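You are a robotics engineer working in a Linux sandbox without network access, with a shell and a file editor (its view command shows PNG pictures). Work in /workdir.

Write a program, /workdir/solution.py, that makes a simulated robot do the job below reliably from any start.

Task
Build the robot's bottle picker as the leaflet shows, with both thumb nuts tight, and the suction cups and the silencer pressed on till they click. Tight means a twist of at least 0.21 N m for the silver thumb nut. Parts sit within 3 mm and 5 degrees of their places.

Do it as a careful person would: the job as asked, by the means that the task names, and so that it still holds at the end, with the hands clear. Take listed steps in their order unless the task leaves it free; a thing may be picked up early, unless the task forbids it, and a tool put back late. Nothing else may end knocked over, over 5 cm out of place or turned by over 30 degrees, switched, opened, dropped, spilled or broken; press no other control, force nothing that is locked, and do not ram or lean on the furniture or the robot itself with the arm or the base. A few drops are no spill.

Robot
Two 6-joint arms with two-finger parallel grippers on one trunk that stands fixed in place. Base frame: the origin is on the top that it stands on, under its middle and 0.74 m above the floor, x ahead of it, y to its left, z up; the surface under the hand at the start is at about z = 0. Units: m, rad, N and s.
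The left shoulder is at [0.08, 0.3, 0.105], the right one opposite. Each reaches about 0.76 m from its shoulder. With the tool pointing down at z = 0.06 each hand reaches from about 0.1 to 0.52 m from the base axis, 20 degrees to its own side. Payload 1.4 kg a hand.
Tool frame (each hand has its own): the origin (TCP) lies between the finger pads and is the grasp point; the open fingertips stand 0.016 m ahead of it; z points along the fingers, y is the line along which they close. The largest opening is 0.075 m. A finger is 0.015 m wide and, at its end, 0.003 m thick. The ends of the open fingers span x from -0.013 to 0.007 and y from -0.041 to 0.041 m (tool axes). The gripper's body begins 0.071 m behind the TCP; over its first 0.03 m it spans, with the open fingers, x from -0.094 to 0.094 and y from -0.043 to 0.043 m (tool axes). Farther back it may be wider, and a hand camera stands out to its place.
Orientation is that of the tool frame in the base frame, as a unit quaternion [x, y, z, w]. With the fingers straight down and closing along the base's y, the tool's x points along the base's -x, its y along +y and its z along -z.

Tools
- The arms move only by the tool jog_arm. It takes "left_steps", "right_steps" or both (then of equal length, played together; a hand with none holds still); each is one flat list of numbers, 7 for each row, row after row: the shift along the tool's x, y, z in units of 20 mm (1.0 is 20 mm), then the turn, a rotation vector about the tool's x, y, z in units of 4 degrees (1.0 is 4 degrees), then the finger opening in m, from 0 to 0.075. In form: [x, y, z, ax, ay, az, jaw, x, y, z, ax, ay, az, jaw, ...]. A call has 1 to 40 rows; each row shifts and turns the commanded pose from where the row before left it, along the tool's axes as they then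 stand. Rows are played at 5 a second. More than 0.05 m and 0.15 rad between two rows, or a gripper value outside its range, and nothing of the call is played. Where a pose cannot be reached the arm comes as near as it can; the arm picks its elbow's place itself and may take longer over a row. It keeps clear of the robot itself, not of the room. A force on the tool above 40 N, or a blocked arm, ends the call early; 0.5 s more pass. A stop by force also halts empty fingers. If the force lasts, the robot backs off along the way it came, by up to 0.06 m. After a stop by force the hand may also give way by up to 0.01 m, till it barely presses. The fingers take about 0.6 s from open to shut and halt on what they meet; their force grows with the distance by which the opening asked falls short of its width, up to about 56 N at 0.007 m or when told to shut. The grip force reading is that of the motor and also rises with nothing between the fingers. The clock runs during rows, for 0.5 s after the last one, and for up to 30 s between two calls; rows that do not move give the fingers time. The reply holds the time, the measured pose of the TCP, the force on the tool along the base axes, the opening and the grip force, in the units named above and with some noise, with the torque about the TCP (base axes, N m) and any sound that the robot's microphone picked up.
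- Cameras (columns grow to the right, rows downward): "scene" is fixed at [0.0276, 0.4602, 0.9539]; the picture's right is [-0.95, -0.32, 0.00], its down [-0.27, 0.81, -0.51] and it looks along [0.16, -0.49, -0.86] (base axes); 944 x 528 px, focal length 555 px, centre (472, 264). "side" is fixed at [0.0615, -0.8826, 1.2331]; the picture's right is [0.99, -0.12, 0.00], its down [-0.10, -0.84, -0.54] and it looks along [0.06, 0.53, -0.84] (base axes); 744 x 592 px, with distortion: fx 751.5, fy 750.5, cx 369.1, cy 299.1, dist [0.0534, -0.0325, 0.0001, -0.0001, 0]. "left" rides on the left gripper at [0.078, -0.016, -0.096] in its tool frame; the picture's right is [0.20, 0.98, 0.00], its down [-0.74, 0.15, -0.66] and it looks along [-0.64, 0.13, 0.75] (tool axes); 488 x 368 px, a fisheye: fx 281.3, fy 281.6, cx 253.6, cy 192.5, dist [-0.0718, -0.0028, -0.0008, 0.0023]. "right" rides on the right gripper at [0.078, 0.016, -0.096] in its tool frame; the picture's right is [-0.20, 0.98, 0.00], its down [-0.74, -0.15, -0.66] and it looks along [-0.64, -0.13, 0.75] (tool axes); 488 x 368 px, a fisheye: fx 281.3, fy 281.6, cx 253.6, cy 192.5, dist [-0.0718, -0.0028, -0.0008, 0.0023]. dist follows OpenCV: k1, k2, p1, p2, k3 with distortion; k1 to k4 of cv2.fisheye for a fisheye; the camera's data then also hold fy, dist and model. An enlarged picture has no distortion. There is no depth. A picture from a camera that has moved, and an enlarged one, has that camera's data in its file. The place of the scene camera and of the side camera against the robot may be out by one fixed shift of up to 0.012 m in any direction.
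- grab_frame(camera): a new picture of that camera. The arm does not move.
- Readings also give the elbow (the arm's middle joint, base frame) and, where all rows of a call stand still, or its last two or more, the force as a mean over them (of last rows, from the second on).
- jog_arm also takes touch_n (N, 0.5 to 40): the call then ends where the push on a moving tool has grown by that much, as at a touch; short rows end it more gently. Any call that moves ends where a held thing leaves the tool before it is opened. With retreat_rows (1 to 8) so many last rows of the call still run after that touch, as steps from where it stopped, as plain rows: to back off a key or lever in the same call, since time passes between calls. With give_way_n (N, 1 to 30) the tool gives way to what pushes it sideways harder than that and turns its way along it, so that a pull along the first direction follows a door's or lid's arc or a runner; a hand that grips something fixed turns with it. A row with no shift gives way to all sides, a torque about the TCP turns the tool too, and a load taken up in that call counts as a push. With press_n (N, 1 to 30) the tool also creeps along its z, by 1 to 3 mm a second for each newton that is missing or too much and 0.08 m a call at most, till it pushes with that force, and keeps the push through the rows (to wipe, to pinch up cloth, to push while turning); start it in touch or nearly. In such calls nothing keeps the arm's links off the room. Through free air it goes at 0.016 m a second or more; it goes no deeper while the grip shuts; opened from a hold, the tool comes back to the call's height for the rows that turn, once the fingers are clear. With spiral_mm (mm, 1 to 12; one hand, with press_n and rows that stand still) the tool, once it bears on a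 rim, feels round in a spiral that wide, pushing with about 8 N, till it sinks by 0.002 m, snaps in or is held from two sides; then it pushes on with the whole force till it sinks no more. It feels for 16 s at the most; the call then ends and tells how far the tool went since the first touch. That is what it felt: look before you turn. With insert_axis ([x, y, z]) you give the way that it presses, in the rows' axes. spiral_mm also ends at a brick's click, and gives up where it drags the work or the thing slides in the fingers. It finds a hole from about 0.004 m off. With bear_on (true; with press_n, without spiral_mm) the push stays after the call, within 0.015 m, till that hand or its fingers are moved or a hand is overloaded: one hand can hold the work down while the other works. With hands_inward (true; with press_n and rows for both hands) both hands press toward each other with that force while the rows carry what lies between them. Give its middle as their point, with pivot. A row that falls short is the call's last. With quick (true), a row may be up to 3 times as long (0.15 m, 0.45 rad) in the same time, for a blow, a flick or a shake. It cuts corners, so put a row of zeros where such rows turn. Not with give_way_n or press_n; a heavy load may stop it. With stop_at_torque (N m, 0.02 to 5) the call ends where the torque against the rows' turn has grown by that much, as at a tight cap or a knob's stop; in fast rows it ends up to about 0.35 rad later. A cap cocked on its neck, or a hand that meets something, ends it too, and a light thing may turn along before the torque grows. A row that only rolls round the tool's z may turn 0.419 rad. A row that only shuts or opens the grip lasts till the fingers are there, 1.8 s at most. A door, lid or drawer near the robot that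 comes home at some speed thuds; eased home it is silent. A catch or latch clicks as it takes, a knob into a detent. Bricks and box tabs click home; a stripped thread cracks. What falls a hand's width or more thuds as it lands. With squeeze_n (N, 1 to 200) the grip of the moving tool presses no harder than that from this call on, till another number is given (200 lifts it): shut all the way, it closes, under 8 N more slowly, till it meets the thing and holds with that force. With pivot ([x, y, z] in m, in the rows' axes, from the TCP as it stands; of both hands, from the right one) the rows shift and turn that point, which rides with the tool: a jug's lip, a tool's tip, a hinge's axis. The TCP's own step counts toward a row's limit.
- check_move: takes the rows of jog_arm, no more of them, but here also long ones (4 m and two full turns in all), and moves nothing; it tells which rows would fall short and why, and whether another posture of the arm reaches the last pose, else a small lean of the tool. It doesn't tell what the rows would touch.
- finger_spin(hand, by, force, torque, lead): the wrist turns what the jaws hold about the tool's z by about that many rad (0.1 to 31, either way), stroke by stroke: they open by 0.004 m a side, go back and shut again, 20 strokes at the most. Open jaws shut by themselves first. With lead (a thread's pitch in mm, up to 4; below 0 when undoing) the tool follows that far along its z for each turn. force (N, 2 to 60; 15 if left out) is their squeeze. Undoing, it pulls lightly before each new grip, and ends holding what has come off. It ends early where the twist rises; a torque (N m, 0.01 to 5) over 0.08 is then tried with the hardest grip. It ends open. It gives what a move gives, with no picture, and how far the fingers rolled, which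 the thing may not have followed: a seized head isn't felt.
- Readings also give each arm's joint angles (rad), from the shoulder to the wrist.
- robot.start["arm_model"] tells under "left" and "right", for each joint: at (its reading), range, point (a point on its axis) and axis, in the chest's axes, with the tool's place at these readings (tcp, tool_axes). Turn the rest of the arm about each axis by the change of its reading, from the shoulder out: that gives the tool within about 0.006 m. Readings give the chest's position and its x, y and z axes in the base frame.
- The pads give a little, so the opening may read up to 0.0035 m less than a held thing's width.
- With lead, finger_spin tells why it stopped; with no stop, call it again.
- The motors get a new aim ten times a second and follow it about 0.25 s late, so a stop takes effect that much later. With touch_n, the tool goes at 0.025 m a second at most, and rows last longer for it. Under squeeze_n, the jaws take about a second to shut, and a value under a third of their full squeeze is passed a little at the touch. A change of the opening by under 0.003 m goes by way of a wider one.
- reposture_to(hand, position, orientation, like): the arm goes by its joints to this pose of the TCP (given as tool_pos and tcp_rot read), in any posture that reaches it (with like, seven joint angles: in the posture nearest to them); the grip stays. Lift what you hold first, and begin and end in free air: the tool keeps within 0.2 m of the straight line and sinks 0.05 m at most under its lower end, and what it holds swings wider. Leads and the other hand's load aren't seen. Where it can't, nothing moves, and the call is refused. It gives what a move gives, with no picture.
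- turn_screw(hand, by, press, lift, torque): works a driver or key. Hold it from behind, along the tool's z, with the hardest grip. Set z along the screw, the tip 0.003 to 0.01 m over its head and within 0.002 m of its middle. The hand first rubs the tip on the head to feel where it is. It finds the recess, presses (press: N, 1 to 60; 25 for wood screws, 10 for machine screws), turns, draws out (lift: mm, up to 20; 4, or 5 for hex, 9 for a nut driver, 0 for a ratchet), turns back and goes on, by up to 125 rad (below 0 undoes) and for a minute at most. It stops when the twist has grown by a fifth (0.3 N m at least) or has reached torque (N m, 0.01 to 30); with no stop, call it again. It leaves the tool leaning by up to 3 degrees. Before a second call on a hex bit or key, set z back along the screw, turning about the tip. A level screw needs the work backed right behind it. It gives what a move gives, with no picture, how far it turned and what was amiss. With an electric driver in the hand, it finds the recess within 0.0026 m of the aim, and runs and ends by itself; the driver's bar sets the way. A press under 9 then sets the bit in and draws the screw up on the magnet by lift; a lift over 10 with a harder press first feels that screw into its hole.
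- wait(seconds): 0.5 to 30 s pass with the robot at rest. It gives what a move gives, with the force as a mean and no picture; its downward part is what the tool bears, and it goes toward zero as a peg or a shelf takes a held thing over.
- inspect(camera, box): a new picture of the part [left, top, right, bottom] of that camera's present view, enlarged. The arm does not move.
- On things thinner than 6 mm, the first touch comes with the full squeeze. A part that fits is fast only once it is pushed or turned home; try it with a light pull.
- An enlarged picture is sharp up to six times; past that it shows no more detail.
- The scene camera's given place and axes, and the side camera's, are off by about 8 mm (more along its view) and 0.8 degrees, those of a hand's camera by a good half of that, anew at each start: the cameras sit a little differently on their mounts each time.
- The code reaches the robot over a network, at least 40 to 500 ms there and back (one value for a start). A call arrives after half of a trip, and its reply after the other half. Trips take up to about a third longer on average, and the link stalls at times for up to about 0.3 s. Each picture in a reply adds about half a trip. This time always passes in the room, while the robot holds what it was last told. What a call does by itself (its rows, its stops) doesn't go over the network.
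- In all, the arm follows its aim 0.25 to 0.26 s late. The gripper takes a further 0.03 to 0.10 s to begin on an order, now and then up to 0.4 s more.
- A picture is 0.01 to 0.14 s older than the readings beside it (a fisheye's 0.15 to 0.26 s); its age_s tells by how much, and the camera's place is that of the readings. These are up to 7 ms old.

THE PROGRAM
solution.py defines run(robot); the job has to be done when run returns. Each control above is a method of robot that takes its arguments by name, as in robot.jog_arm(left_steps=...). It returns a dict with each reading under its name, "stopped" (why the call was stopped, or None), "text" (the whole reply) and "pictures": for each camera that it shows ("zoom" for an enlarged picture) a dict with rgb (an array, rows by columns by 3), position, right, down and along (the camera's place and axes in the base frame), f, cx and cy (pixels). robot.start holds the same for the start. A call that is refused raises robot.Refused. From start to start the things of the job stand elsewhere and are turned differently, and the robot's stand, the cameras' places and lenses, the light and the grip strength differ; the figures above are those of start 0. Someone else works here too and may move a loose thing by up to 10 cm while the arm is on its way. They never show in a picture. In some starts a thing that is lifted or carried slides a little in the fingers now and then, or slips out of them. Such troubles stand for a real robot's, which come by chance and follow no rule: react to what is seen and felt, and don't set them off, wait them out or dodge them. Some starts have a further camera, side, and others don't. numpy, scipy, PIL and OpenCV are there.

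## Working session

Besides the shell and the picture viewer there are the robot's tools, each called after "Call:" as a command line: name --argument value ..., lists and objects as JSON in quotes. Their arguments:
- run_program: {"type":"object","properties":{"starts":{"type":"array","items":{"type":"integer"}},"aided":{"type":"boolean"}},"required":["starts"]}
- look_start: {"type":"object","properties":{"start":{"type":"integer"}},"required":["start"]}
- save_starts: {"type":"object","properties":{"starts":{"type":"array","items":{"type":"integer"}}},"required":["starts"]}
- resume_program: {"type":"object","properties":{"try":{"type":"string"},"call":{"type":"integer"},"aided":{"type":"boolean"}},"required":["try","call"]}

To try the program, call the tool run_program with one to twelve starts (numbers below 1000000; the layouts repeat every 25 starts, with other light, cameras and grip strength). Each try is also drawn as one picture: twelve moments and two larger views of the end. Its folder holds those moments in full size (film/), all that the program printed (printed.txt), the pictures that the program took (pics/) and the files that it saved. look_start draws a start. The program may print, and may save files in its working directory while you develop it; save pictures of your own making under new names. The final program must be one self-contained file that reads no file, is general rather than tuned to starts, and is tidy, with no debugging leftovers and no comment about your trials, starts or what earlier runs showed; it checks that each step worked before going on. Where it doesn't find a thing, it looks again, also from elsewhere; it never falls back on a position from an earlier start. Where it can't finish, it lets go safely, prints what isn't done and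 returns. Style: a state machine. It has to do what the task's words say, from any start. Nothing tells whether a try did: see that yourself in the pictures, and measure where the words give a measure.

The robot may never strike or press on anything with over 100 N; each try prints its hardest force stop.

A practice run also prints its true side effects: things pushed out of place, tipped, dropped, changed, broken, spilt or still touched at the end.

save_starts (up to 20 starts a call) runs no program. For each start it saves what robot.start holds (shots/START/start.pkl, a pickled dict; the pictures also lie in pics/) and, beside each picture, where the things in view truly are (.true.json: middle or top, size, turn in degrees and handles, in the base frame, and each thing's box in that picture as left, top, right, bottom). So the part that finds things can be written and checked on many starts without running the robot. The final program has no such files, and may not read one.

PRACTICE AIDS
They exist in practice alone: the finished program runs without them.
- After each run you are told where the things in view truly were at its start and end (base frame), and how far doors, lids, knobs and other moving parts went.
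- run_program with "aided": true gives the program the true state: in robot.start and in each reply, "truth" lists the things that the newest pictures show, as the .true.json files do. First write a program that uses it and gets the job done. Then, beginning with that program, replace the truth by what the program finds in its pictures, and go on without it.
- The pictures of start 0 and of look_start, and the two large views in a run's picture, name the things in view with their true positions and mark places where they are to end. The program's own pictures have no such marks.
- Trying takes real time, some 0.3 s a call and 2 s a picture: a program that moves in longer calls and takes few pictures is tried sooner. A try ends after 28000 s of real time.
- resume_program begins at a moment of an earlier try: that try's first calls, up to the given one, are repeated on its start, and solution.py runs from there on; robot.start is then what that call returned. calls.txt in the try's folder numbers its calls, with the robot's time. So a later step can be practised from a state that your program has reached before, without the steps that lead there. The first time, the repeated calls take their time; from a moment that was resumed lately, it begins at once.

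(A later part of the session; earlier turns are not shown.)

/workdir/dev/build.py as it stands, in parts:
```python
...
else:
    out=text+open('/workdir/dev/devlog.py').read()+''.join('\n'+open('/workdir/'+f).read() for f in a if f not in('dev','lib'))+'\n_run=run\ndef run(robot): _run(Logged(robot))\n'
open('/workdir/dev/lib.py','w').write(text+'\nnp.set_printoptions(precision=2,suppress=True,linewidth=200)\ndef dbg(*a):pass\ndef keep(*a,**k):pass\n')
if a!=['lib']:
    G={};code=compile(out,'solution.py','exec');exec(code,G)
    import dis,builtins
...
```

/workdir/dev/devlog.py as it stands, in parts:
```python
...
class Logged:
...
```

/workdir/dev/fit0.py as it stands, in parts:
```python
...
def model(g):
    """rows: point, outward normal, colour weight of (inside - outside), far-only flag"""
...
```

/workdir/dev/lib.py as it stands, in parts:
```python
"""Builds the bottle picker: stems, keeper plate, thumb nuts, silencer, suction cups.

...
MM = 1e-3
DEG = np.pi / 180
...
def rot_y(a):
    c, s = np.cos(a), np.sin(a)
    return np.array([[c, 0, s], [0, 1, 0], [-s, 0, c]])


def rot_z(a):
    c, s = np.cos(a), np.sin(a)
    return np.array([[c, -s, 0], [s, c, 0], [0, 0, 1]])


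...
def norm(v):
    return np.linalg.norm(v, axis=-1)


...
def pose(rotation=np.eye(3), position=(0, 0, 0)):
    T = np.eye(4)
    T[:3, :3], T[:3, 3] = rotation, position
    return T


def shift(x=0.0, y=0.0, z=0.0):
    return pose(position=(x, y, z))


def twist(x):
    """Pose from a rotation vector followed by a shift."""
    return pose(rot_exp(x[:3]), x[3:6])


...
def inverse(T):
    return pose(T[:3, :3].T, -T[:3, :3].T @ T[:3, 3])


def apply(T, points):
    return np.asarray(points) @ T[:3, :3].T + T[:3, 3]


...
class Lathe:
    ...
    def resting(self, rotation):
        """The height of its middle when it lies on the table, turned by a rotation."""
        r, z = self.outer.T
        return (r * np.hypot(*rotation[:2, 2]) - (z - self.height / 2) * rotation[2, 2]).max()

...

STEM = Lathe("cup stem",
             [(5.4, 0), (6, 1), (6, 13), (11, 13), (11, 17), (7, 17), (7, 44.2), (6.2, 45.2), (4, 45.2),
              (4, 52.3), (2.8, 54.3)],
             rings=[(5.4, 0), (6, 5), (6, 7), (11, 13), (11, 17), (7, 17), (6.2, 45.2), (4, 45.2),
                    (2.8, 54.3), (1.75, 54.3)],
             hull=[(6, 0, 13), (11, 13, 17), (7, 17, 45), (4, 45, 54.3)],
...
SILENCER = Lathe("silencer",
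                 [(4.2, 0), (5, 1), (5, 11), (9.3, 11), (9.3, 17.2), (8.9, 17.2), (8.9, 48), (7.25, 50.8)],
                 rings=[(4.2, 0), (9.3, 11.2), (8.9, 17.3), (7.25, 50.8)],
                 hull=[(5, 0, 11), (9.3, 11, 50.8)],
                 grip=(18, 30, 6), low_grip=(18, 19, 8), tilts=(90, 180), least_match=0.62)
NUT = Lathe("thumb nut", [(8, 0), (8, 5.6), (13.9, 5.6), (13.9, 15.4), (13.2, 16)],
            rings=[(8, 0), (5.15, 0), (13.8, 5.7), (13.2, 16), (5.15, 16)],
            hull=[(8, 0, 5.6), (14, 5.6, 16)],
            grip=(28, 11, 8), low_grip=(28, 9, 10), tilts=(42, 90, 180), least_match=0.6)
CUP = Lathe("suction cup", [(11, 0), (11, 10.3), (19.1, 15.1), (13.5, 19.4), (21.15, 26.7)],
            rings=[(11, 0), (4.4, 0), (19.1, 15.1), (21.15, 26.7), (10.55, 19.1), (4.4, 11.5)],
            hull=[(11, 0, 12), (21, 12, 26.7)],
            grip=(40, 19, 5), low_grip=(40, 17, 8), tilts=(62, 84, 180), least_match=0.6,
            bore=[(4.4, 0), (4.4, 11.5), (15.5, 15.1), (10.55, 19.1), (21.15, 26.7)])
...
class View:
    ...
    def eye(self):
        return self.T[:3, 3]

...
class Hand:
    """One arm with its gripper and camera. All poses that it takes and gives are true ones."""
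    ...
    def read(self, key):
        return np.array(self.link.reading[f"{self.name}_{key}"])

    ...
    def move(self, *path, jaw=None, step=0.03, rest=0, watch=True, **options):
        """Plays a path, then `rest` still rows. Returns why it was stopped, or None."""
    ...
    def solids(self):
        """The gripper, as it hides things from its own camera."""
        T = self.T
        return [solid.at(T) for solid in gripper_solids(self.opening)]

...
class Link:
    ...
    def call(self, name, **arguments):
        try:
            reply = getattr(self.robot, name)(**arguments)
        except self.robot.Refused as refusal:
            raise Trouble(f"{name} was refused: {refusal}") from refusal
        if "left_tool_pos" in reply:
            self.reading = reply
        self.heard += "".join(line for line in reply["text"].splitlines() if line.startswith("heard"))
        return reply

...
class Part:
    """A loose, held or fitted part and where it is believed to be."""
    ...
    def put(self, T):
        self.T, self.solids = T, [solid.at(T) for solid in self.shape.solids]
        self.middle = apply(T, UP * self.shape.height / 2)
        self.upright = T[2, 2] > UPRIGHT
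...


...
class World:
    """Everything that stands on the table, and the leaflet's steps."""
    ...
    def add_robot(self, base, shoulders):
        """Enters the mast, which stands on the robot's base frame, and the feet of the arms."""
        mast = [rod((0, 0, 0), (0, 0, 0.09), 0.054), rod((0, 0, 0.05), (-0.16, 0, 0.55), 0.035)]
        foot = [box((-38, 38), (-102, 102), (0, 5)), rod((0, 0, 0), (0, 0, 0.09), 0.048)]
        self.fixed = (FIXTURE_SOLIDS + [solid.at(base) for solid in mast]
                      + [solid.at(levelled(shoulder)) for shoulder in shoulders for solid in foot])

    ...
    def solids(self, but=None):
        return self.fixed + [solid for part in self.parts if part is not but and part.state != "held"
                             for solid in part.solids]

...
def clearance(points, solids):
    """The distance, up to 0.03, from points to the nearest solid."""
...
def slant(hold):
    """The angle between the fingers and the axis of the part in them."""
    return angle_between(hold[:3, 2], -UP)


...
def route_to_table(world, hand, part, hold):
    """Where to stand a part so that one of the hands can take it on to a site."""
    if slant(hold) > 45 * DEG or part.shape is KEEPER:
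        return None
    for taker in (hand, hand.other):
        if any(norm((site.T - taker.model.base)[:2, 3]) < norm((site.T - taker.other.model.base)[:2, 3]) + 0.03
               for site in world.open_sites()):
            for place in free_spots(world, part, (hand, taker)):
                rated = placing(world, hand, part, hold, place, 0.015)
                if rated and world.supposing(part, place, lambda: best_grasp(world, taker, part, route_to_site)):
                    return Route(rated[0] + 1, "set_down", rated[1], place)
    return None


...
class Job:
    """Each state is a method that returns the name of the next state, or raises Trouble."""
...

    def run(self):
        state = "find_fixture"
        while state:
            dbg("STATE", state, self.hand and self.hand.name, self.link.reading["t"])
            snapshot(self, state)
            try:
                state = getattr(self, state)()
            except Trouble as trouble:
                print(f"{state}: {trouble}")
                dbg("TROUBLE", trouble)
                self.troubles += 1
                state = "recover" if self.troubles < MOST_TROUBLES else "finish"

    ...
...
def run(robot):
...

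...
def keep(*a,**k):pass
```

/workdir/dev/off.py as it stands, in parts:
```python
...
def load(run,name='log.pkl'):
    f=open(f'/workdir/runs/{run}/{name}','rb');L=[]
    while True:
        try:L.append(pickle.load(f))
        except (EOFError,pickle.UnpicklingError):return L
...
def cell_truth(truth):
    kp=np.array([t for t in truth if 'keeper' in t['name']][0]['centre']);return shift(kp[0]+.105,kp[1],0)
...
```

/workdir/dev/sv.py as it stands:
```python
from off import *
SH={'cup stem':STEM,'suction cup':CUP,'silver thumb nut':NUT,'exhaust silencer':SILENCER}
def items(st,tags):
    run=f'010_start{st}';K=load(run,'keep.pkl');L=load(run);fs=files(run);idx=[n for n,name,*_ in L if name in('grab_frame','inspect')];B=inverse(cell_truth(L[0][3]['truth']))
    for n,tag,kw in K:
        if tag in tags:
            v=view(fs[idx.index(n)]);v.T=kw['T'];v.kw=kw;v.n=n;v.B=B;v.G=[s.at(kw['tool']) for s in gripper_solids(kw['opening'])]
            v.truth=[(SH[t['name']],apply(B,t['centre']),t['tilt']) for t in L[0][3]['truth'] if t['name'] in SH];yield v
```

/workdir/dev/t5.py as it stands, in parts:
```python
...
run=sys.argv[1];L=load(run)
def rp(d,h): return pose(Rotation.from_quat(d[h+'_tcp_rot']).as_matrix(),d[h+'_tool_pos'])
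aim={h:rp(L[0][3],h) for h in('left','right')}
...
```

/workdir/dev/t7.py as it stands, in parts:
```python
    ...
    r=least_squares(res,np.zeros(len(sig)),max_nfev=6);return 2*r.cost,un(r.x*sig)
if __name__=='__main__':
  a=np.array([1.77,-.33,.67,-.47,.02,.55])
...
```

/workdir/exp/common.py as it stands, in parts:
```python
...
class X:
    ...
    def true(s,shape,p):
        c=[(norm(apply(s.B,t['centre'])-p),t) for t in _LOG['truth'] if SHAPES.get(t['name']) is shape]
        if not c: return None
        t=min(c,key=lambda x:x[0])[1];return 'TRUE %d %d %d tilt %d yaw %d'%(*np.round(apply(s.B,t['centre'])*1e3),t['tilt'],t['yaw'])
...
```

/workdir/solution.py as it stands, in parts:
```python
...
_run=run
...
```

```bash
        return "choose"

    def hand_over(self):
        """One hand holds the part up, the other takes it by its top."""
        world, giver, taker, part = self.world, self.hand, self.hand.other, self.hand.held
        shape, middle = part.shape, UP * part.shape.height / 2
        travel(world, giver, self.route.T)
        before = giver.hold
        measure_hold(giver, giver.look(apply(giver.T @ giver.hold, middle), 0.11))
        if norm(apply(before, shape.points) - apply(giver.hold, shape.points)).max() > 0.008:
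            raise Trouble(f"the {shape.name} has shifted in the fingers")
        P = giver.T @ giver.hold
        T = P @ self.route.aim
        travel(world, taker, T @ shift(z=-STAND_OFF), jaw=shape.grip.width + 0.03)
        for search, back in ((0.025, 0.036), (0.005, 0.032)):
            view, screens = taker.look(apply(P, middle), 0.07 + 2 * search), taker.solids() + giver.solids()
            seen = locate_part(view, shape, P, (0.02, 0.02, 0.02, 0.008, 0.008, 0.008), screens, search)[0]
            offset = shift(*(apply(P, middle) - apply(seen, middle)))
            taker.trim, view.T = offset @ taker.trim, offset @ view.T
            dbg("offer", offset[:3, 3] / MM, match(view, shape, offset @ seen, taker.solids() + giver.solids()))
            keep("part", T=view.T, P=offset @ seen, shape=shape.name, score=0, kind="offer")
            if match(view, shape, offset @ seen, taker.solids() + giver.solids()) < 0.7 * shape.least_match:
                raise Trouble(f"the {taker.name} camera does not find the {shape.name} in the other hand")
            taker.settle(T @ shift(z=-back), MM, 2)
        taker.move(jaw=shape.grip.width + OPEN_TO_TAKE, rest=2)
        try:
            if taker.feel(T, T[:3, 2]) > 4 * MM:
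                raise Trouble("the hands met too early")
            taker.settle(T, MM, 2)
            self.close_on(taker, part, P, shape.grip)
            giver.held = None
            giver.move(jaw=giver.opening + OPEN_TO_TAKE, rest=3)
        finally:
            free = giver if taker.held else taker
            free.move(free.goal @ shift(z=-STAND_OFF), step=0.012)
        return "choose"

    # Building

    def fit(self):
        """Lowers the held part into its site, and presses it on where it has to click."""
        hand, site = self.hand, self.route.aim
        T = self.carry(self.route.T, site.T, site.entry + 0.013)
        if T is None:
            return "choose"
        self.site, self.link.heard = site, ""
        site.failures += 1
        hand.settle(shift(z=site.entry + 0.004) @ T, (0.9 if site.shape is KEEPER else 0.6) * MM)
        if site.shape is NUT:
            if hand.feel(shift(z=site.entry) @ T, beyond=0.006, touch=4) > 3 * MM:
                raise Trouble("the thumb nut did not find its stud")
            return "screw"
        short = hand.feel(T, beyond=0.003)
        if short > 5 * MM and not self.clicked():
            hand.move(rest=10, press_n=8, spiral_mm=4)
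            short = hand.feel(shift(*(hand.T - T)[:2, 3]) @ T, beyond=0.003)
        if site.shape in (CUP, SILENCER):
            self.press_on()
        elif short > 3.5 * MM:
            raise Trouble(f"the {site.name} does not go down")
        self.let_go(site.T)
        return "check"

    def screw(self):
        """Runs the nut down its stud stroke by stroke and tightens it."""
        hand, site, nut = self.hand, self.site, self.hand.held
        solids, wide = self.world.solids(nut), NUT.grip.width + 0.012
        lowest = site.T[2, 3] + NUT.grip.z + NUT.grip.ahead
        stud = apply(hand.T @ hand.hold, (0, 0, 0)) * (1, 1, 0)

        def swing_room(T, way):
            angle = 0.0
            while abs(angle) < 3.6 and rate(hand, shift(z=0.002) @ turned(T, rot_z(angle + 0.1 * way), stud), wide, solids, 0):
                angle += 0.1 * way
            return angle - 0.1 * way

        def turn(angle, sink=0.0, **options):
            start, count = hand.goal, int(abs(angle) / 0.13) + 1
            return hand.move(*[shift(z=-sink * t) @ turned(start, rot_z(angle * t), stud)
                               for t in np.arange(1, count + 1) / count], **options)

        total, running, height = 0.0, [], lowest + site.entry - 1.5 * MM
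        hand.move(shift(z=-MM) @ hand.goal)
        while total < 55:
            start, angle = hand.T, swing_room(hand.goal, -1)
            stopped = turn(angle, -angle * THREAD_LEAD, stop_at_torque=0.25)
            done = -angle + wrap(angle - rot_log(hand.T @ inverse(start))[2]) if not stopped else -rot_log(hand.T @ inverse(start))[2] % (2 * np.pi)
            done = 0.0 if done > 5 else done
            total, height = total + max(done, 0.5), max(lowest, height - done * THREAD_LEAD)
            dbg("stroke", angle, done, total, (hand.T[:3, 3] - stud) / MM, hand.read("force"), hand.read("ft_torque"))
            hand.held, nut.state = None, "loose"
            nut.put(shift(z=height - lowest) @ site.T)
            if not stopped:
                running.append(hand.read("ft_torque")[2])
            elif swing_room(hand.goal, -1) < -0.3:
                idle = np.median(running or [0.0])
                for _ in range(12):
                    turn(-0.025, rest=2)
                    dbg("tighten", hand.angles[5], hand.read("force"), hand.read("ft_torque"), idle)
                    if hand.read("ft_torque")[2] - idle > TIGHT:
                        turn(rot_log(hand.T @ inverse(hand.goal))[2], rest=1)
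                        hand.held = nut
                        self.let_go(site.T)
                        return "check"
            hand.move(jaw=wide, rest=2)
            stud = site.T[:3, 3] * (1, 1, 0)
            turn(swing_room(hand.goal, 1))
            hand.settle(pose(swing(hand.T[:3, 2], -UP) @ hand.T[:3, :3], stud + height * UP), 1.5 * MM, 1)
            hand.move(jaw=0, rest=2)
            if abs(hand.opening - NUT.grip.width) > 5 * MM:
                break
        hand.move(jaw=wide, rest=2)
        raise Trouble(f"the {site.name} does not draw tight")

    def check(self):
        """Looks whether the part that was just left sits in its site."""
        world, hand, site = self.world, self.hand, self.site
        part = next(part for part in world.parts if part.T is site.T)
        for turn in (0.0, 0.7, -1.4):
            T = ease(hand, turned(hand.goal, rot_z(turn)))
            if turn and T is not None:
                travel(world, hand, T)
            view = sight(world, hand) if site.shape is KEEPER else sight(world, hand, part.middle, 0.12)
            solids = hand.solids() + world.solids(part)
            seen = locate_part(view, site.shape, site.T, (0.02, 0.02, 0.002, 0.001, 0.001, 0.004), solids, 0.004)[0]
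            score, off = match(view, site.shape, seen, solids), untwist(inverse(site.T) @ seen)
            dbg("check", site.name, score, off / MM)
            keep("part", T=view.T, P=seen, shape=site.shape.name, score=score, kind="check")
            if score > 0.8 * site.shape.least_match and norm(off[3:]) < 3 * MM and norm(off[:2]) < 5 * DEG:
                site.done, part.state, self.site = True, "fitted", None
                return "choose"
        raise Trouble(f"the {site.name} is not seen in its place")

    def recover(self):
        """Gets the hands clear and finds out what they still hold."""
        for hand in self.hands:
            hand.resync(1)
            if hand.held:
                hand.move(rest=3, watch=False)
                if hand.opening < EMPTY:
                    part, hand.held = hand.held, None
                    part.state = "loose"
                    part.put(hand.T @ hand.hold)
                    self.forget(part)
        return "choose" if all(len(hand.model.sightings) >= 3 for hand in self.hands) else "calibrate"

    def finish(self):
        """Puts down whatever is still held, takes the hands clear and reports."""
        for hand in sorted(self.hands, key=lambda hand: hand is not self.hand):
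            try:
                self.hand = hand
                if hand.held:
                    self.lay_down()
                park(self.world, hand)
            except Trouble as trouble:
                print(f"finish: {trouble}")
        undone = [site.name for site in self.world.sites if not site.done]
        print("Not done: " + "; ".join(undone) if undone else "The bottle picker is built.")

    # Steps that several states share

    def use(self, hand):
        """Makes a hand the busy one, and takes the other out of its way."""
        park(self.world, hand.other)
        self.hand = hand
        return hand

    def forget(self, *parts):
        """Gives up what was believed about parts, so that they are looked for."""
        for part in parts:
            if part.shape is KEEPER:
                for hand in self.hands:
                    park(self.world, hand)
                view = self.link.picture(self.overview[0])
                view.T = self.overview[1]
                part.put(max((find_large(view, KEEPER, shift(z=z) @ levelled(part.T), 0.15) for z in (0, 0.012, 0.05)),
                             key=lambda result: result[1].count)[0])
            else:
                self.world.parts.remove(part)
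                self.lost_at, self.searches = part.middle, 0

    def look_at(self, part):
        """What the busy hand sees where a loose part is believed to be, as a part of the world; or None."""
        world, hand = self.world, self.hand
        solids = hand.solids() + world.solids(part)
        if part.shape is KEEPER:
            view = sight(world, hand)
            T = locate_part(view, KEEPER, part.T, (0.01, 0.01, 0.02, 0.01, 0.01, 0.003), solids, 0.012)[0]
            dbg("keeper", match(view, KEEPER, T, solids), untwist(inverse(part.T) @ T) / MM)
            found = match(view, KEEPER, T, solids) > KEEPER.least_match and (KEEPER, T)
        else:
            view = hand.look(part.middle, 0.11)
            found = identify(view, part.middle, solids, part.floor, 0.02)
        if found:
            world.parts.remove(part)
            seen = world.enter(*found)
            seen.failures = part.failures
            return seen
        return None

    def close_on(self, hand, part, P, grip):
        """Shuts a hand on a part at pose P; the pads draw it to their middle."""
        hand.move(jaw=0, rest=3)
        dbg("shut", hand.opening / MM, hand.read("force"))
        if not -5 * MM < hand.opening - grip.width < 3 * MM:
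            part.failures += 1
            hand.move(jaw=grip.width + OPEN_TO_TAKE, rest=3)
            raise Trouble(f"the {hand.name} hand did not get the {part.shape.name}")
        hold = inverse(hand.T) @ P
        contact = apply(hold, UP * grip.z)
        hand.hold = shift(y=-contact[1]) @ turned(hold, swing(hold[:3, 2], hold[:3, 2] * (1, 0, 1)), contact)
        hand.held, part.state = part, "held"

    def carry(self, planned, place, height):
        """Brings the held part over a place and looks at both.

        Returns the tool pose that puts it there, or None if it has shifted so far that the plan is void.
        """
        world, hand, shape = self.world, self.hand, self.hand.held.shape
        travel(world, hand, shift(z=height) @ planned)
        middle = apply(hand.T @ hand.hold, UP * shape.height * 0.3)
        if not measure_hold(hand, sight(world, hand) if shape is KEEPER else sight(world, hand, middle, 0.12)):
            self.lay_down()
            raise Trouble(f"the {shape.name} was not seen in the fingers")
        P = hand.T @ hand.hold
        rotation = rot_z(0 if P[0, 0] > 0 else np.pi) if shape is KEEPER else levelled(P)[:3, :3]
        T = pose(rotation, place[:3, 3]) @ inverse(hand.hold)
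        change = untwist(inverse(planned) @ T)
        return T if norm(change[:3]) < 5 * DEG and norm(change[3:]) < 6 * MM else None

    def clicked(self):
        return any(sound in self.link.heard for sound in ("snap", "click"))

    def press_on(self):
        """Presses the held part down, a little harder at a time, till it has clicked and sits firm."""
        hand = self.hand
        start, idle = hand.goal, hand.read("force")[2]
        for _ in range(14):
            hand.move(shift(z=-0.002) @ hand.goal, rest=2)
            push = hand.read("force")[2] - idle
            dbg("press", hand.T[2, 3] / MM, push)
            if push > (7 if self.clicked() else CLICK_FORCE):
                break
        hand.move(shift(z=(hand.T - start)[2, 3]) @ start, rest=1)
        if not self.clicked() and hand.feel(shift(z=0.012) @ hand.T, UP, touch=8) < 6 * MM:
            raise Trouble(f"the {self.site.name} did not click")

    def let_go(self, P):
        """Leaves the held part at pose P and lifts the fingers clear of it."""
        hand, part = self.hand, self.hand.held
        hand.held, part.state = None, "loose"
        part.put(P)
        hand.move(jaw=hand.opening + 2 * MM + OPEN_TO_LEAVE, rest=3)
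        rise = max(solid.high[2] for solid in part.solids) + 0.028 - hand.T[2, 3]
        path = [ease(hand, shift(z=z) @ hand.goal, 0.0) for z in np.linspace(0, rise, 5)[1:]]
        hand.move(*[T for T in path if T is not None], step=0.015, rest=2)


def run(robot):
    Job(robot).run()
E
python3 - <<'E'
import os;os.chdir('/workdir')
p='src/d_hand.py';s=open(p).read()
s=s.replace('''    def resync(self):
        """In free air the hand rests near its aim: draws the reckoned aim towards the reading."""
        self.aim = blend(self.aim, self.read_pose, 0.3)''','''    def resync(self, share=0.3):
        """In free air the hand rests near its aim: draws the reckoned aim towards the reading."""
        self.aim = blend(self.aim, self.read_pose, share)''')
s=s.replace("        self.other, self.held","        self.home, self.home_angles = self.read_pose, self.angles\n        self.other, self.held")
s=s.replace("step=0.03, rest=0, **options)","step=0.03, rest=0, watch=True, **options)").replace('if self.held and ("left','if watch and self.held and ("left')
s=s.replace("def picture(self, camera, lens, point","def picture(self, camera, lens=None, point")
s=s.replace('link.reading["arm_model"]','link.robot.start["arm_model"]').replace('View(link.reading["pictures"]','View(link.robot.start["pictures"]')
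open(p,'w').write(s)
p='src/e_world.py';s=open(p).read()
s=s.replace('''        self.upright = T[2, 2] > UPRIGHT
''','''        self.upright = T[2, 2] > UPRIGHT
        self.floor = self.middle[2] - self.shape.resting(T) if self.shape in SMALL_PARTS else 0.0
''')
s=s.replace('''        self.keeper, self.leaflet = Part(KEEPER, KEEPER_REST), Part(LEAFLET, LEAFLET_REST)
        self.parts, self.fixed = [self.keeper, self.leaflet], FIXTURE_SOLIDS''','''        self.leaflet = Part(LEAFLET, LEAFLET_REST)
        self.parts, self.fixed = [Part(KEEPER, KEEPER_REST), self.leaflet], FIXTURE_SOLIDS''')
s=s.replace('''    def solids(self, but=None)''','''    @staticmethod
    def supposing(part, place, question):
        """The answer to a question if a part stood at another place."""
        T = part.T
        part.put(place)
        answer = question()
        part.put(T)
        return answer

    def solids(self, but=None)''').replace('"""Notes a small part','"""Notes a part')
open(p,'w').write(s)
s=open('dev/build.py').read().replace("('dbg','keep')","('dbg','keep','snapshot')");open('dev/build.py','w').write(s)
s=open('dev/devlog.py').read()
s=s.replace("_STD = (",'''def _named():
    return {k: v for k, v in globals().items() if k in ('STEM', 'NUT', 'CUP', 'SILENCER', 'KEEPER', 'LEAFLET', 'KEEPER_REST') or (isinstance(v, type) and k[0] != '_' and k not in ('Rotation', 'ConvexHull'))}
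def snapshot(job, state):
    """the job's state at the start of each state, for resuming and offline study"""
    import io, zlib
    names = {id(v): k for k, v in _named().items()}; names[id(job.link)] = 'LINK'
    class P(_pk.Pickler):
        def persistent_id(s, o):
            return 'NONE' if isinstance(o, np.ndarray) and o.ndim == 3 and o.size > 1e5 else names.get(id(o))
    b = io.BytesIO(); P(b).dump(job.__dict__)
    if 's' not in _LOG: _LOG['s'] = open('snap.pkl', 'wb')
    _pk.dump((_LOG.get('n', 0), state, zlib.compress(b.getvalue())), _LOG['s']); _LOG['s'].flush()
def restore(job, folder, call, state=None):
    import io, zlib
    f = open('/workdir/runs/%s/snap.pkl' % folder, 'rb'); names = dict(_named(), LINK=job.link, NONE=None)
    class U(_pk.Unpickler):
        def persistent_load(s, k): return names[k]
    while True:
        n, st, data = _pk.load(f)
        if n >= call and state in (None, st):
            job.__dict__.update(U(io.BytesIO(zlib.decompress(data))).load()); return n, st
_STD = (''')
open('dev/devlog.py','w').write(s)
E
python3 dev/build.py dev; python3 --version; grep -n "left the tool" runs/009_start6/dbg.txt | cut -c1-200; python3 - <<'E'
import sys;sys.path.insert(0,'/workdir/dev')
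from off import *
print({d['stopped'] for r in ('009_start6','009_start7','009_start1') for n,_,_,d,*_ in load(r) if d.get('stopped')})
E
```

```text
Python 3.13.15
22:[40]    >> jog_arm {} ['stopped in row 9 (left hand): the held thing left the tool; the commanded pose is now the measured one']
{"stopped in row 10 (left hand): the force on the tool changed by as much as was asked; the commanded pose now lies on the row's line, as far along as the tool got", 'stopped in row 9 (left hand): the held thing left the tool; the commanded pose is now the measured one', 'the grip shut on nothing', 'the jaws are shut, and hold nothing', "stopped in row 9 (left hand): the force on the tool changed by as much as was asked; the commanded pose now lies on the row's line, as far along as the tool got"}
```

```bash
cd /workdir
python3 - <<'E'
s=open('dev/build.py').read()
s=s.replace("for f in a if f not in('dev','lib'))+'\\n_run=run\\ndef run(robot): _run(Logged(robot))\\n'","for f in a if f.endswith('.py'))+'\\n_run=run\\ndef run(robot): _run(Logged(robot))\\n'\n    for r in [x[7:].split(':') for x in a if x.startswith('resume=')]:\n        out+='def _run(robot):\\n    job=Job(robot);robot.jog_arm(left_steps=[0]*6+[0.0]) if 0 else None;n,state=restore(job,%r,%s,%r);job.run(state)\\n'%(r[0],r[1],(r[2:] or [None])[0])")
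s=s.replace("def keep(*a,**k):pass\\n","def keep(*a,**k):pass\\ndef snapshot(*a):pass\\n").replace(";robot.jog_arm(left_steps=[0]*6+[0.0]) if 0 else None","")
open('dev/build.py','w').write(s)
p='src/g_job.py';s=open(p).read()
s=s.replace('''    def run(self):
        state = "find_fixture"
''','''    def run(self, state="find_fixture"):
''').replace('''                    part.put(hand.T @ hand.hold)
''','''                    part.put(hand.T @ hand.hold)
                    hand.move(jaw=0.012, rest=1)
''')
open(p,'w').write(s)
E
cat > dev/mock.py <<'E'
"""kinematic mock: planner and state logic on saved or random layouts. mock.py [-v] start..."""
from off import *
import lib,collections,traceback
SH={'cup stem':STEM,'suction cup':CUP,'silver thumb nut':NUT,'exhaust silencer':SILENCER}
LEAF={0:(152,35,0),1:(172,10,-35),2:(160,-42,85),3:(172,-7,-38),4:(163,-31,-33),5:(105,-60,0),6:(178,-3,5),7:(171,-59,27),8:(178,-21,16),9:(156,-40,15),10:(164,21,-28),11:(153,28,115)}
class Rob:
    class Refused(Exception):pass
    def __init__(s,start):s.start=start;s.r={k:v for k,v in start.items() if k!='pictures'};s.r['text']='';s.r['stopped']=None;s.n=0
    def jog_arm(s,**k):
        s.n+=1;r=s.r=dict(s.r)
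        for h in('left','right'):
            if h+'_steps' in k:
                T=pose(Rotation.from_quat(r[h+'_tcp_rot']).as_matrix(),r[h+'_tool_pos']);rows=np.reshape(k[h+'_steps'],(-1,7))
                for x in rows:
                    assert norm(x[:3])*.02<=.05 and norm(x[3:6])*4*DEG<=.15;T=T@twist(np.r_[x[3:6]*4*DEG,x[:3]*.02])
                r[h+'_tcp_rot']=Rotation.from_matrix(T[:3,:3]).as_quat();r[h+'_tool_pos']=T[:3,3];r['t']+=len(rows)*.2+.8
                if x[6]>0: r[h+'_width']=x[6]
        return r
def layout(st):
    s=pickle.load(open(f'/workdir/shots/{st%12}/start.pkl','rb'));tr={}
    for f in glob.glob(f'/workdir/shots/{st%12}/pics/*.true.json'):
        j=json.load(open(f));j=j if isinstance(j,list) else j.get('things',j)
        for t in j: tr[(t['name'],tuple(t['centre']))]=t
    B=inverse(cell_truth(list(tr.values())));P=[];rng=np.random.default_rng(st)
    if st>=12: B=B@shift(*rng.uniform(-.025,.025,2),0)
    w=World();x,y,a=LEAF[st%12];L=pose(rot_z(a*MM),(x*MM,y*MM,0));w.leaflet.put(L);w.add_robot(B,[B@shift(.06,y,0) for y in(-.3,.3)])
    for t in tr.values():
        if t['name'] in SH:
            sh=SH[t['name']];c=apply(inverse(cell_truth(list(tr.values()))),t['centre']);tilt=t['tilt']*DEG*(t['tilt']>8)
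            for k in range(200):
                if st>=12: tilt=rng.choice(sh.tilts)*(rng.random()<.15);c=c+np.r_[rng.normal(0,.012,2),0]
                R=rot_z(rng.uniform(0,7))@rot_y(tilt);T=pose(R,(*c[:2],sh.resting(R) if st>=12 or k>100 else c[2]))@shift(z=-sh.height/2)
                if clearance(apply(T,sh.points),w.solids())>(-.001 if st<12 else .003):break
            w.parts.append(Part(sh,T));P.append((sh,T))
    return s,B,L,P
class MJ(Job):
    def find_fixture(s):
        s.world.leaflet.put(s.L);s.hands=l,r=[Hand(s.link,n,s.B) for n in('left','right')];l.other,r.other=r,l;s.world.add_robot(s.B,[h.model.base for h in s.hands])
        for h in s.hands:h.model.sightings=[0]*6
        for sh,T in s.P:s.world.parts.append(Part(sh,T))
        return 'choose'
    def search(s):
        print('   STUCK',[(p.shape.name,(p.middle*1e3).round(),round(p.T[2,2],2),[round(norm((p.T-h.model.base)[:2,3]),2) for h in s.hands]) for p in s.gone]);return 'finish'
    def forget(s,*p):s.gone=p;Job.forget(s,*p)
    def look_at(s,part):return part
    def close_on(s,hand,part,P,grip):s.link.robot.r[hand.name+'_width']=grip.width-.0015;Job.close_on(s,hand,part,P,grip)
    def clicked(s):return True
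    def screw(s):s.let_go(s.site.T);return 'check'
lib.sight=lambda *a:None;lib.measure_hold=lambda *a:True;lib.locate_part=lambda v,sh,T,*a:(T,None);lib.match=lambda *a:1
class V:T=np.eye(4)
Hand.look=lambda *a:V();lib.sight=Hand.look
if __name__=='__main__':
  for st in [int(a) for a in sys.argv[1:] if a!='-v']:
    s,B,L,P=layout(st);r=Rob(s);j=MJ(r);j.B,j.L,j.P=B,L,P;C=collections.Counter();t=time.time();leans=[]
    def d(*a):
        if a[0]=='STATE':
            C[a[1]]+=1
            if a[1]=='fit' and slant(j.hand.hold)>.1:leans.append(j.hand.held.shape.name[-3:]+str(round(slant(j.hand.hold)/DEG)))
        if '-v' in sys.argv and a[0] in('STATE','grasp'):print(*a)
    lib.dbg=d
    try:j.run()
    except Exception:traceback.print_exc(-3)
    print(st,'calls',r.n,'t %d cpu %d'%(r.r['t'],time.time()-t),{k:v for k,v in C.items() if k in('set_down','hand_over','recover','lay_down')},leans,flush=True)
E
python3 dev/build.py dev; (timeout 500 python3 dev/mock.py 0 1 2 3 4 5 > /tmp/m1.txt 2>&1 &  timeout 500 python3 dev/mock.py 6 7 8 9 10 11 > /tmp/m2.txt 2>&1; wait); cat /tmp/m1.txt /tmp/m2.txt | uniq -c | cut -c1-220 | sed 's/np.float64//g'
```

```text
      1 The bottle picker is built.
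      1 0 calls 259 t 581 cpu 17 {} ['tem15', 'cer15']
      1 The bottle picker is built.
      1 1 calls 257 t 585 cpu 17 {} ['tem15']
      1 The bottle picker is built.
      1 2 calls 263 t 578 cpu 16 {'hand_over': 1} ['cup15']
      1 The bottle picker is built.
      1 3 calls 275 t 612 cpu 14 {'set_down': 1, 'hand_over': 1} ['cer35', 'cup15', 'cup15']
      1 The bottle picker is built.
      1 4 calls 254 t 552 cpu 15 {} ['tem15', 'cer15']
      1 The bottle picker is built.
      1 5 calls 257 t 575 cpu 16 {} ['tem15', 'tem35', 'cup15', 'cup15', 'cup15']
      1 The bottle picker is built.
      1 6 calls 268 t 595 cpu 16 {'set_down': 1} ['tem15', 'cup15']
      1 The bottle picker is built.
      1 7 calls 256 t 552 cpu 14 {} ['tem25', 'cup15', 'cup25']
      1 The bottle picker is built.
      1 8 calls 255 t 565 cpu 15 {} ['tem25', 'cup25']
      1 The bottle picker is built.
      1 9 calls 268 t 593 cpu 16 {'hand_over': 1} ['cer15', 'cup15', 'cup15']
      1 The bottle picker is built.
      1 10 calls 267 t 603 cpu 14 {'hand_over': 1} ['tem15', 'cer35', 'cup35']
      1 The bottle picker is built.
      1 11 calls 256 t 567 cpu 15 {} ['tem15', 'cer15', 'cup15']
```

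Call:
run_program --starts '[0,2,6,10]' --aided true

```text
start 0: the program ran to its end; ended at 1108 s after 453 calls; force stops 0; side effects: none; picture: runs/011_start0/film.png
truly, at the start (base frame, m): cup stem middle [0.174, 0.203, 0.027], turned -23.0 degrees; cup stem middle [0.439, 0.091, 0.027], turned 93.0 degrees; cup stem middle [0.108, 0.146, 0.027], turned 88.0 degrees; cup stem middle [0.111, -0.007, 0.027], turned 45.0 degrees; cup stem middle [0.43, 0.313, 0.027], turned 26.0 degrees; cup stem middle [0.234, 0.357, 0.027], turned -108.0 degrees; keeper plate middle [0.23, -0.05, 0.016], turned -90.0 degrees; suction cup middle [0.456, -0.295, 0.014], turned -176.0 degrees; suction cup middle [0.243, -0.549, 0.014], turned 97.0 degrees; suction cup middle [0.35, -0.451, 0.014], turned -30.0 degrees; suction cup middle [0.144, -0.071, 0.014], turned 141.0 degrees; suction cup middle [0.402, -0.231, 0.014], turned -88.0 degrees; suction cup middle [0.376, -0.31, 0.014], turned 66.0 degrees; silver thumb nut middle [0.383, 0.153, 0.008], turned -97.0 degrees; silver thumb nut middle [0.29, -0.386, 0.008], turned -110.0 degrees; exhaust silencer middle [0.416, 0.051, 0.026], turned 44.0 degrees
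truly, at the end (base frame, m): cup stem middle [0.335, -0.025, 0.059], turned -82.0 degrees; cup stem middle [0.335, -0.126, 0.059], turned 48.0 degrees; cup stem middle [0.335, -0.075, 0.059], turned -46.0 degrees; cup stem middle [0.335, -0.176, 0.059], turned 29.0 degrees; cup stem middle [0.335, 0.025, 0.059], turned 56.0 degrees; cup stem middle [0.335, 0.076, 0.059], turned 130.0 degrees; keeper plate middle [0.335, -0.051, 0.053], turned -90.0 degrees; suction cup middle [0.335, -0.075, 0.091], turned -57.0 degrees; suction cup middle [0.335, -0.176, 0.091], turned -143.0 degrees; suction cup middle [0.335, -0.126, 0.091], turned 75.0 degrees; suction cup middle [0.335, 0.076, 0.091], turned 111.0 degrees; suction cup middle [0.335, 0.025, 0.091], turned -164.0 degrees; suction cup middle [0.335, -0.025, 0.091], turned -158.0 degrees; silver thumb nut middle [0.335, 0.125, 0.065], turned 136.0 degrees; silver thumb nut middle [0.335, -0.225, 0.065], turned -148.0 degrees; exhaust silencer middle [0.395, -0.05, 0.06], turned -14.0 degrees
fetch: the thumb nut is not where it was
The bottle picker is built.

start 2: the program ran to its end; ended at 664 s after 362 calls; force stops 0; side effects: none; picture: runs/011_start2/film.png
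truly, at the start (base frame, m): cup stem middle [0.29, -0.055, 0.027], turned -30.0 degrees; cup stem middle [0.453, 0.228, 0.027], turned 97.0 degrees; cup stem middle [0.432, 0.168, 0.009], turned -81.0 degrees; cup stem middle [0.388, 0.269, 0.027], turned -103.0 degrees; cup stem middle [0.092, -0.157, 0.027], turned -59.0 degrees; cup stem middle [0.423, 0.001, 0.027], turned -90.0 degrees; keeper plate middle [0.23, -0.15, 0.016], turned -90.0 degrees; suction cup middle [0.329, -0.561, 0.014], turned -131.0 degrees; suction cup middle [0.158, -0.164, 0.014], turned 87.0 degrees; suction cup middle [0.384, -0.271, 0.014], turned -153.0 degrees; suction cup middle [0.411, -0.408, 0.014], turned 93.0 degrees; suction cup middle [0.134, -0.407, 0.014], turned -15.0 degrees; suction cup middle [0.128, -0.579, 0.014], turned 162.0 degrees; silver thumb nut middle [0.175, -0.099, 0.008], turned 125.0 degrees; silver thumb nut middle [0.178, -0.294, 0.008], turned -96.0 degrees; exhaust silencer middle [0.18, -0.019, 0.026], turned 116.0 degrees
truly, at the end (base frame, m): cup stem middle [0.335, -0.175, 0.059], turned -165.0 degrees; cup stem middle [0.335, -0.075, 0.059], turned -53.0 degrees; cup stem middle [0.335, -0.125, 0.059], turned 156.0 degrees; cup stem middle [0.335, -0.025, 0.059], turned -103.0 degrees; cup stem middle [0.335, -0.276, 0.059], turned -134.0 degrees; cup stem middle [0.335, -0.225, 0.059], turned -15.0 degrees; keeper plate middle [0.335, -0.151, 0.053], turned -90.0 degrees; suction cup middle [0.329, -0.561, 0.014], turned -131.0 degrees; suction cup middle [0.158, -0.164, 0.014], turned 87.0 degrees; suction cup middle [0.384, -0.271, 0.014], turned -153.0 degrees; suction cup middle [0.411, -0.408, 0.014], turned 93.0 degrees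; suction cup middle [0.134, -0.407, 0.014], turned -15.0 degrees; suction cup middle [0.128, -0.579, 0.014], turned 162.0 degrees; silver thumb nut middle [0.335, -0.325, 0.065], turned 11.0 degrees; silver thumb nut middle [0.178, -0.294, 0.008], turned -96.0 degrees; exhaust silencer middle [0.18, -0.019, 0.026], turned 116.0 degrees
fetch: the thumb nut is not where it was
fetch: the right hand did not get through: None
fetch: the right hand did not get through: None
fetch: the right hand did not get through: None
fetch: the right hand did not get through: None
fetch: the right hand did not get through: None
fetch: the right hand did not get through: None
fetch: the right hand did not get through: None
fetch: the right hand did not get through: None
fetch: the right hand did not get through: None
fetch: the right hand did not get through: None
fetch: the right hand did not get through: None
fetch: the right hand did not get through: None
fetch: the right hand did not get through: None
fetch: the right hand did not get through: None
fetch: the right hand did not get through: None
fetch: the right hand did not get through: None
fetch: the right hand did not get through: None
fetch: the right hand did not get through: None
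fetch: the right hand did not get through: None
fetch: the right hand did not get through: None
fetch: the right hand did not get through: None
fetch: the right hand did not get through: None
fetch: the right hand did not get through: None
fetch: the right hand did not get through: None
fetch: the right hand did not get through: None
fetch: the right hand did not get through: None
fetch: the right hand did not get through: None
fetch: the right hand did not get through: None
fetch: the right hand did not get through: None
Not done: thumb nut at y = 175 mm; silencer at y = 0 mm; suction cup at y = -125 mm; suction cup at y = -75 mm; suction cup at y = -25 mm; suction cup at y = 25 mm; suction cup at y = 75 mm; suction cup at y = 125 mm

start 6: the program ran to its end; ended at 637 s after 279 calls; force stops 0; side effects: none; picture: runs/011_start6/film.png
truly, at the start (base frame, m): cup stem middle [0.089, 0.448, 0.027], turned 8.0 degrees; cup stem middle [0.4, 0.455, 0.027], turned -169.0 degrees; cup stem middle [0.452, -0.01, 0.027], turned -76.0 degrees; cup stem middle [0.294, 0.223, 0.027], turned 53.0 degrees; cup stem middle [0.394, 0.151, 0.027], turned 112.0 degrees; cup stem middle [0.425, 0.367, 0.027], turned 33.0 degrees; keeper plate middle [0.23, 0.05, 0.016], turned -90.0 degrees; suction cup middle [0.385, -0.122, 0.014], turned -55.0 degrees; suction cup middle [0.368, -0.459, 0.014], turned -6.0 degrees; suction cup middle [0.104, -0.139, 0.014], turned 21.0 degrees; suction cup middle [0.388, -0.317, 0.014], turned -126.0 degrees; suction cup middle [0.249, -0.299, 0.014], turned 43.0 degrees; suction cup middle [0.293, -0.23, 0.014], turned -5.0 degrees; silver thumb nut middle [0.169, 0.252, 0.008], turned -132.0 degrees;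 silver thumb nut middle [0.46, -0.4, 0.008], turned -58.0 degrees; exhaust silencer middle [0.168, 0.075, 0.026], turned 135.0 degrees
truly, at the end (base frame, m): cup stem middle [0.335, 0.126, 0.059], turned -66.0 degrees; cup stem middle [0.335, 0.176, 0.059], turned 146.0 degrees; cup stem middle [0.335, -0.075, 0.059], turned 31.0 degrees; cup stem middle [0.335, -0.025, 0.059], turned 10.0 degrees; cup stem middle [0.335, 0.025, 0.059], turned 97.0 degrees; cup stem middle [0.335, 0.075, 0.059], turned -27.0 degrees; keeper plate middle [0.335, 0.051, 0.053], turned -90.0 degrees; suction cup middle [0.385, -0.122, 0.014], turned -55.0 degrees; suction cup middle [0.368, -0.459, 0.014], turned -6.0 degrees; suction cup middle [0.104, -0.139, 0.014], turned 21.0 degrees; suction cup middle [0.388, -0.317, 0.014], turned -126.0 degrees; suction cup middle [0.249, -0.299, 0.014], turned 43.0 degrees; suction cup middle [0.293, -0.23, 0.014], turned -5.0 degrees; silver thumb nut middle [0.169, 0.252, 0.008], turned -132.0 degrees; silver thumb nut middle [0.335, -0.125, 0.065], turned -111.0 degrees; exhaust silencer middle [0.168, 0.075, 0.026], turned 135.0 degrees
fetch: the left hand did not get through: None
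fetch: the left hand did not get through: None
fetch: the left hand did not get through: None
fetch: the fingers met something on their way down to the cup stem
fetch: the left hand did not get through: None
fetch: the left hand did not get through: None
fetch: the left hand did not get through: None
fetch: the left hand did not get through: None
fetch: the left hand did not get through: None
fetch: the left hand did not get through: None
fetch: the left hand did not get through: None
fetch: the left hand did not get through: None
fetch: the left hand did not get through: None
fetch: the left hand did not get through: None
fetch: the left hand did not get through: None
fetch: the left hand did not get through: None
fetch: the left hand did not get through: None
fetch: the left hand did not get through: None
fetch: the left hand did not get through: None
fetch: the left hand did not get through: None
fetch: the left hand did not get through: None
fetch: the left hand did not get through: None
fetch: the left hand did not get through: None
fetch: the left hand did not get through: None
fetch: the left hand did not get through: None
fetch: the left hand did not get through: None
fetch: the left hand did not get through: None
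fetch: the left hand did not get through: None
fetch: the left hand did not get through: None
fetch: the left hand did not get through: None
Not done: thumb nut at y = 175 mm; silencer at y = 0 mm; suction cup at y = -125 mm; suction cup at y = -75 mm; suction cup at y = -25 mm; suction cup at y = 25 mm; suction cup at y = 75 mm; suction cup at y = 125 mm

start 10: the program ran to its end; ended at 889 s after 365 calls; force stops 0; side effects: none; picture: runs/011_start10/film.png
truly, at the start (base frame, m): cup stem middle [0.451, -0.118, 0.027], turned -162.0 degrees; cup stem middle [0.294, 0.302, 0.009], turned 38.0 degrees; cup stem middle [0.443, 0.252, 0.027], turned -168.0 degrees; cup stem middle [0.092, 0.091, 0.027], turned 134.0 degrees; cup stem middle [0.253, 0.286, 0.027], turned -88.0 degrees; cup stem middle [0.438, 0.054, 0.027], turned 70.0 degrees; keeper plate middle [0.23, -0.15, 0.016], turned -90.0 degrees; suction cup middle [0.561, -0.577, 0.014], turned 140.0 degrees; suction cup middle [0.425, -0.455, 0.014], turned 178.0 degrees; suction cup middle [0.126, -0.489, 0.014], turned 54.0 degrees; suction cup middle [0.357, -0.424, 0.014], turned 84.0 degrees; suction cup middle [0.241, -0.41, 0.014], turned -22.0 degrees; suction cup middle [0.32, -0.571, 0.014], turned -92.0 degrees; silver thumb nut middle [0.508, 0.2, 0.008], turned -98.0 degrees; silver thumb nut middle [0.127, -0.152, 0.008], turned -134.0 degrees; exhaust silencer middle [0.411, 0.189, 0.026], turned 74.0 degrees
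truly, at the end (base frame, m): cup stem middle [0.335, -0.225, 0.059], turned 123.0 degrees; cup stem middle [0.335, -0.175, 0.059], turned 131.0 degrees; cup stem middle [0.335, -0.025, 0.059], turned 58.0 degrees; cup stem middle [0.335, -0.275, 0.059], turned 0.0 degrees; cup stem middle [0.311, 0.142, 0.027], turned -116.0 degrees; cup stem middle [0.335, -0.074, 0.059], turned -155.0 degrees; keeper plate middle [0.23, -0.15, 0.016], turned -90.0 degrees; suction cup middle [0.561, -0.577, 0.014], turned 140.0 degrees; suction cup middle [0.425, -0.455, 0.014], turned 178.0 degrees; suction cup middle [0.126, -0.489, 0.014], turned 54.0 degrees; suction cup middle [0.357, -0.424, 0.014], turned 84.0 degrees; suction cup middle [0.241, -0.41, 0.014], turned -22.0 degrees; suction cup middle [0.32, -0.571, 0.014], turned -92.0 degrees; silver thumb nut middle [0.508, 0.2, 0.008], turned -98.0 degrees; silver thumb nut middle [0.127, -0.152, 0.008], turned -134.0 degrees; exhaust silencer middle [0.411, 0.189, 0.026], turned 74.0 degrees
fit: the cup stem slipped out of the left hand
Not done: cup stem at y = 25 mm; keeper plate at y = 0 mm; thumb nut at y = -175 mm; thumb nut at y = 175 mm; silencer at y = 0 mm; suction cup at y = -125 mm; suction cup at y = -75 mm; suction cup at y = -25 mm; suction cup at y = 25 mm; suction cup at y = 75 mm; suction cup at y = 125 mm
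```

```bash
cd /workdir && cp -r src /tmp/src_011 && for r in 2 6; do echo == $r; grep -n -m1 -B12 -A8 "did not get through" runs/011_start$r/dbg.txt | cut -c1-330; done; grep -h ">>" runs/011_start*/dbg.txt | sed 's/^[^>]*>>//; s/[-0-9.]\+/N/g' | sort | uniq -c | sort -rn | cut -c1-330
```

```text
== 2
299-[323] stroke -3.5 0.03 36.69 [ 0.17  0.47 75.21] [2.9 0.6 1.6] [-0.11  0.36 -0.15]
300-[324] tighten 1.83 [-1.1 -1.1 -0.7] [-0.04  0.13  0.07] 0.05
301-[325] tighten 1.82 [-1.8 -2.  -0.6] [ 0.07 -0.23  0.28] 0.05
302-[326] tighten 1.81 [-1.5 -1.8  0.2] [ 0.09 -0.11  0.4 ] 0.05
303-[327] tighten 1.8 [-1.  -1.6  0.1] [ 0.1  -0.01  0.51] 0.05
304-[330] STATE check right 604.6
305-[331] sight right 161 0.84 [-3.48 -3.08 -3.45  0.09 -0.79 -0.43]
306-[331] check thumb nut at y = -175 mm 0.63 [ 1.58 -0.58 -0.    0.2  -0.13  1.01]
307-[331] STATE choose right 604.6
308-[331] grasp right 2.53 [-156.79 -144.37    7.98] [ 0.04 -0.42  1.   -0.62  0.   -0.02]
309-[331] STATE fetch right 604.6
310-[332]    >> jog_arm {} ["right hand out of reach, approached as far as the arm can: row 20 (row 20: the arm would meet the robot's body; short by 0.009 m and 0.0 rad)"]
311:[332] TROUBLE the right hand did not get through: None
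312-[332] STATE recover right 609.8
313-[332] STATE choose right 609.8
314-[332] grasp right 2.53 [-156.79 -144.37    7.98] [ 0.04 -0.42  1.   -0.62  0.   -0.02]
315-[332] STATE fetch right 609.8
316-[334]    >> jog_arm {} ["right hand out of reach, approached as far as the arm can: row 4 (row 4: the arm would meet the robot's body; short by 0.021 m and 0.0 rad)"]
317-[334] TROUBLE the right hand did not get through: None
318-[334] STATE recover right 612.2
319-[334] STATE choose right 612.2
== 6
111-[116] settle [ 0.14  0.08 -1.67] 0.9
112-[117] settle [ 0.81 -0.07  0.57] 1.21
113-[118] settle [0.41 0.66 0.01] 0.81
114-[119] settle [ 1.06 -0.62 -0.05] 1.32
115-[120]    >> jog_arm {'touch_n': 6} ["stopped in row 7 (left hand): the force on the tool changed by as much as was asked; the commanded pose now lies on the row's line, as far along as the tool got"]
116-[120] feel [ 0.11 -0.82 -0.11] [-1.1  1.1 -1.1]
117-[122] STATE check left 245.1
118-[123] sight left 238 0.83 [ 2.69  1.85 -1.63  0.66  0.65  0.33]
119-[123] check cup stem at y = -25 mm 0.86 [-1.74 -2.51  0.    0.3  -0.2   0.08]
120-[123] STATE choose left 245.1
121-[123] grasp left 1.17 [117.86 -59.01  26.09] [-0.82  0.86 -0.67 -0.35  0.02 -1.57]
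122-[123] STATE fetch left 245.1
123:[124] TROUBLE the left hand did not get through: None
124-[124] STATE recover left 251.4
125-[124] STATE choose left 251.4
126-[124] grasp left 1.17 [117.86 -59.01  26.09] [-0.82  0.86 -0.67 -0.35  0.02 -1.57]
127-[124] STATE fetch left 251.4
128-[126]    >> jog_arm {} ['left hand out of reach, approached as far as the arm can: row 1 (row 1: joint 4 at its end (1 is at the shoulder); short by 0.01 m and 0.052 rad)']
129-[126] TROUBLE the left hand did not get through: None
130-[126] STATE recover left 254.1
131-[126] STATE choose left 254.1
     29  jog_arm {} ["right hand out of reach, approached as far as the arm can: row N (row N: the arm would meet the robot's body; short by N m and N rad)"]
     26  jog_arm {} ["left hand out of reach, approached as far as the arm can: row N (row N: the arm would meet the robot's body; short by N m and N rad)"]
     11  jog_arm {'touch_n': N} ["stopped in row N (right hand): the force on the tool changed by as much as was asked; the commanded pose now lies on the row's line, as far along as the tool got"]
     10  jog_arm {'touch_n': N} ["stopped in row N (left hand): the force on the tool changed by as much as was asked; the commanded pose now lies on the row's line, as far along as the tool got"]
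      8  jog_arm {'stop_at_torque': N} ['stopped in row N (right hand): the torque grew by the amount asked; the commanded pose is now the measured one']
      5  jog_arm {'touch_n': N} ['heard: snap', "stopped in row N (right hand): the force on the tool changed by as much as was asked; the commanded pose now lies on the row's line, as far along as the tool got"]
      4  jog_arm {} ['left hand out of reach, approached as far as the arm can: row N (row N: joint N at its end (N is at the shoulder); short by N m and N rad)']
      2  jog_arm {'stop_at_torque': N} ['stopped in row N (left hand): the torque grew by the amount asked; the commanded pose is now the measured one']
      1  jog_arm {} ['heard: thud', 'stopped in row N (left hand): the held thing left the tool; the commanded pose is now the measured one']
      1  jog_arm {'touch_n': N} ['heard: snap']
      1  jog_arm {'touch_n': N} ['heard: snap', "stopped in row N (left hand): the force on the tool changed by as much as was asked; the commanded pose now lies on the row's line, as far along as the tool got"]
```

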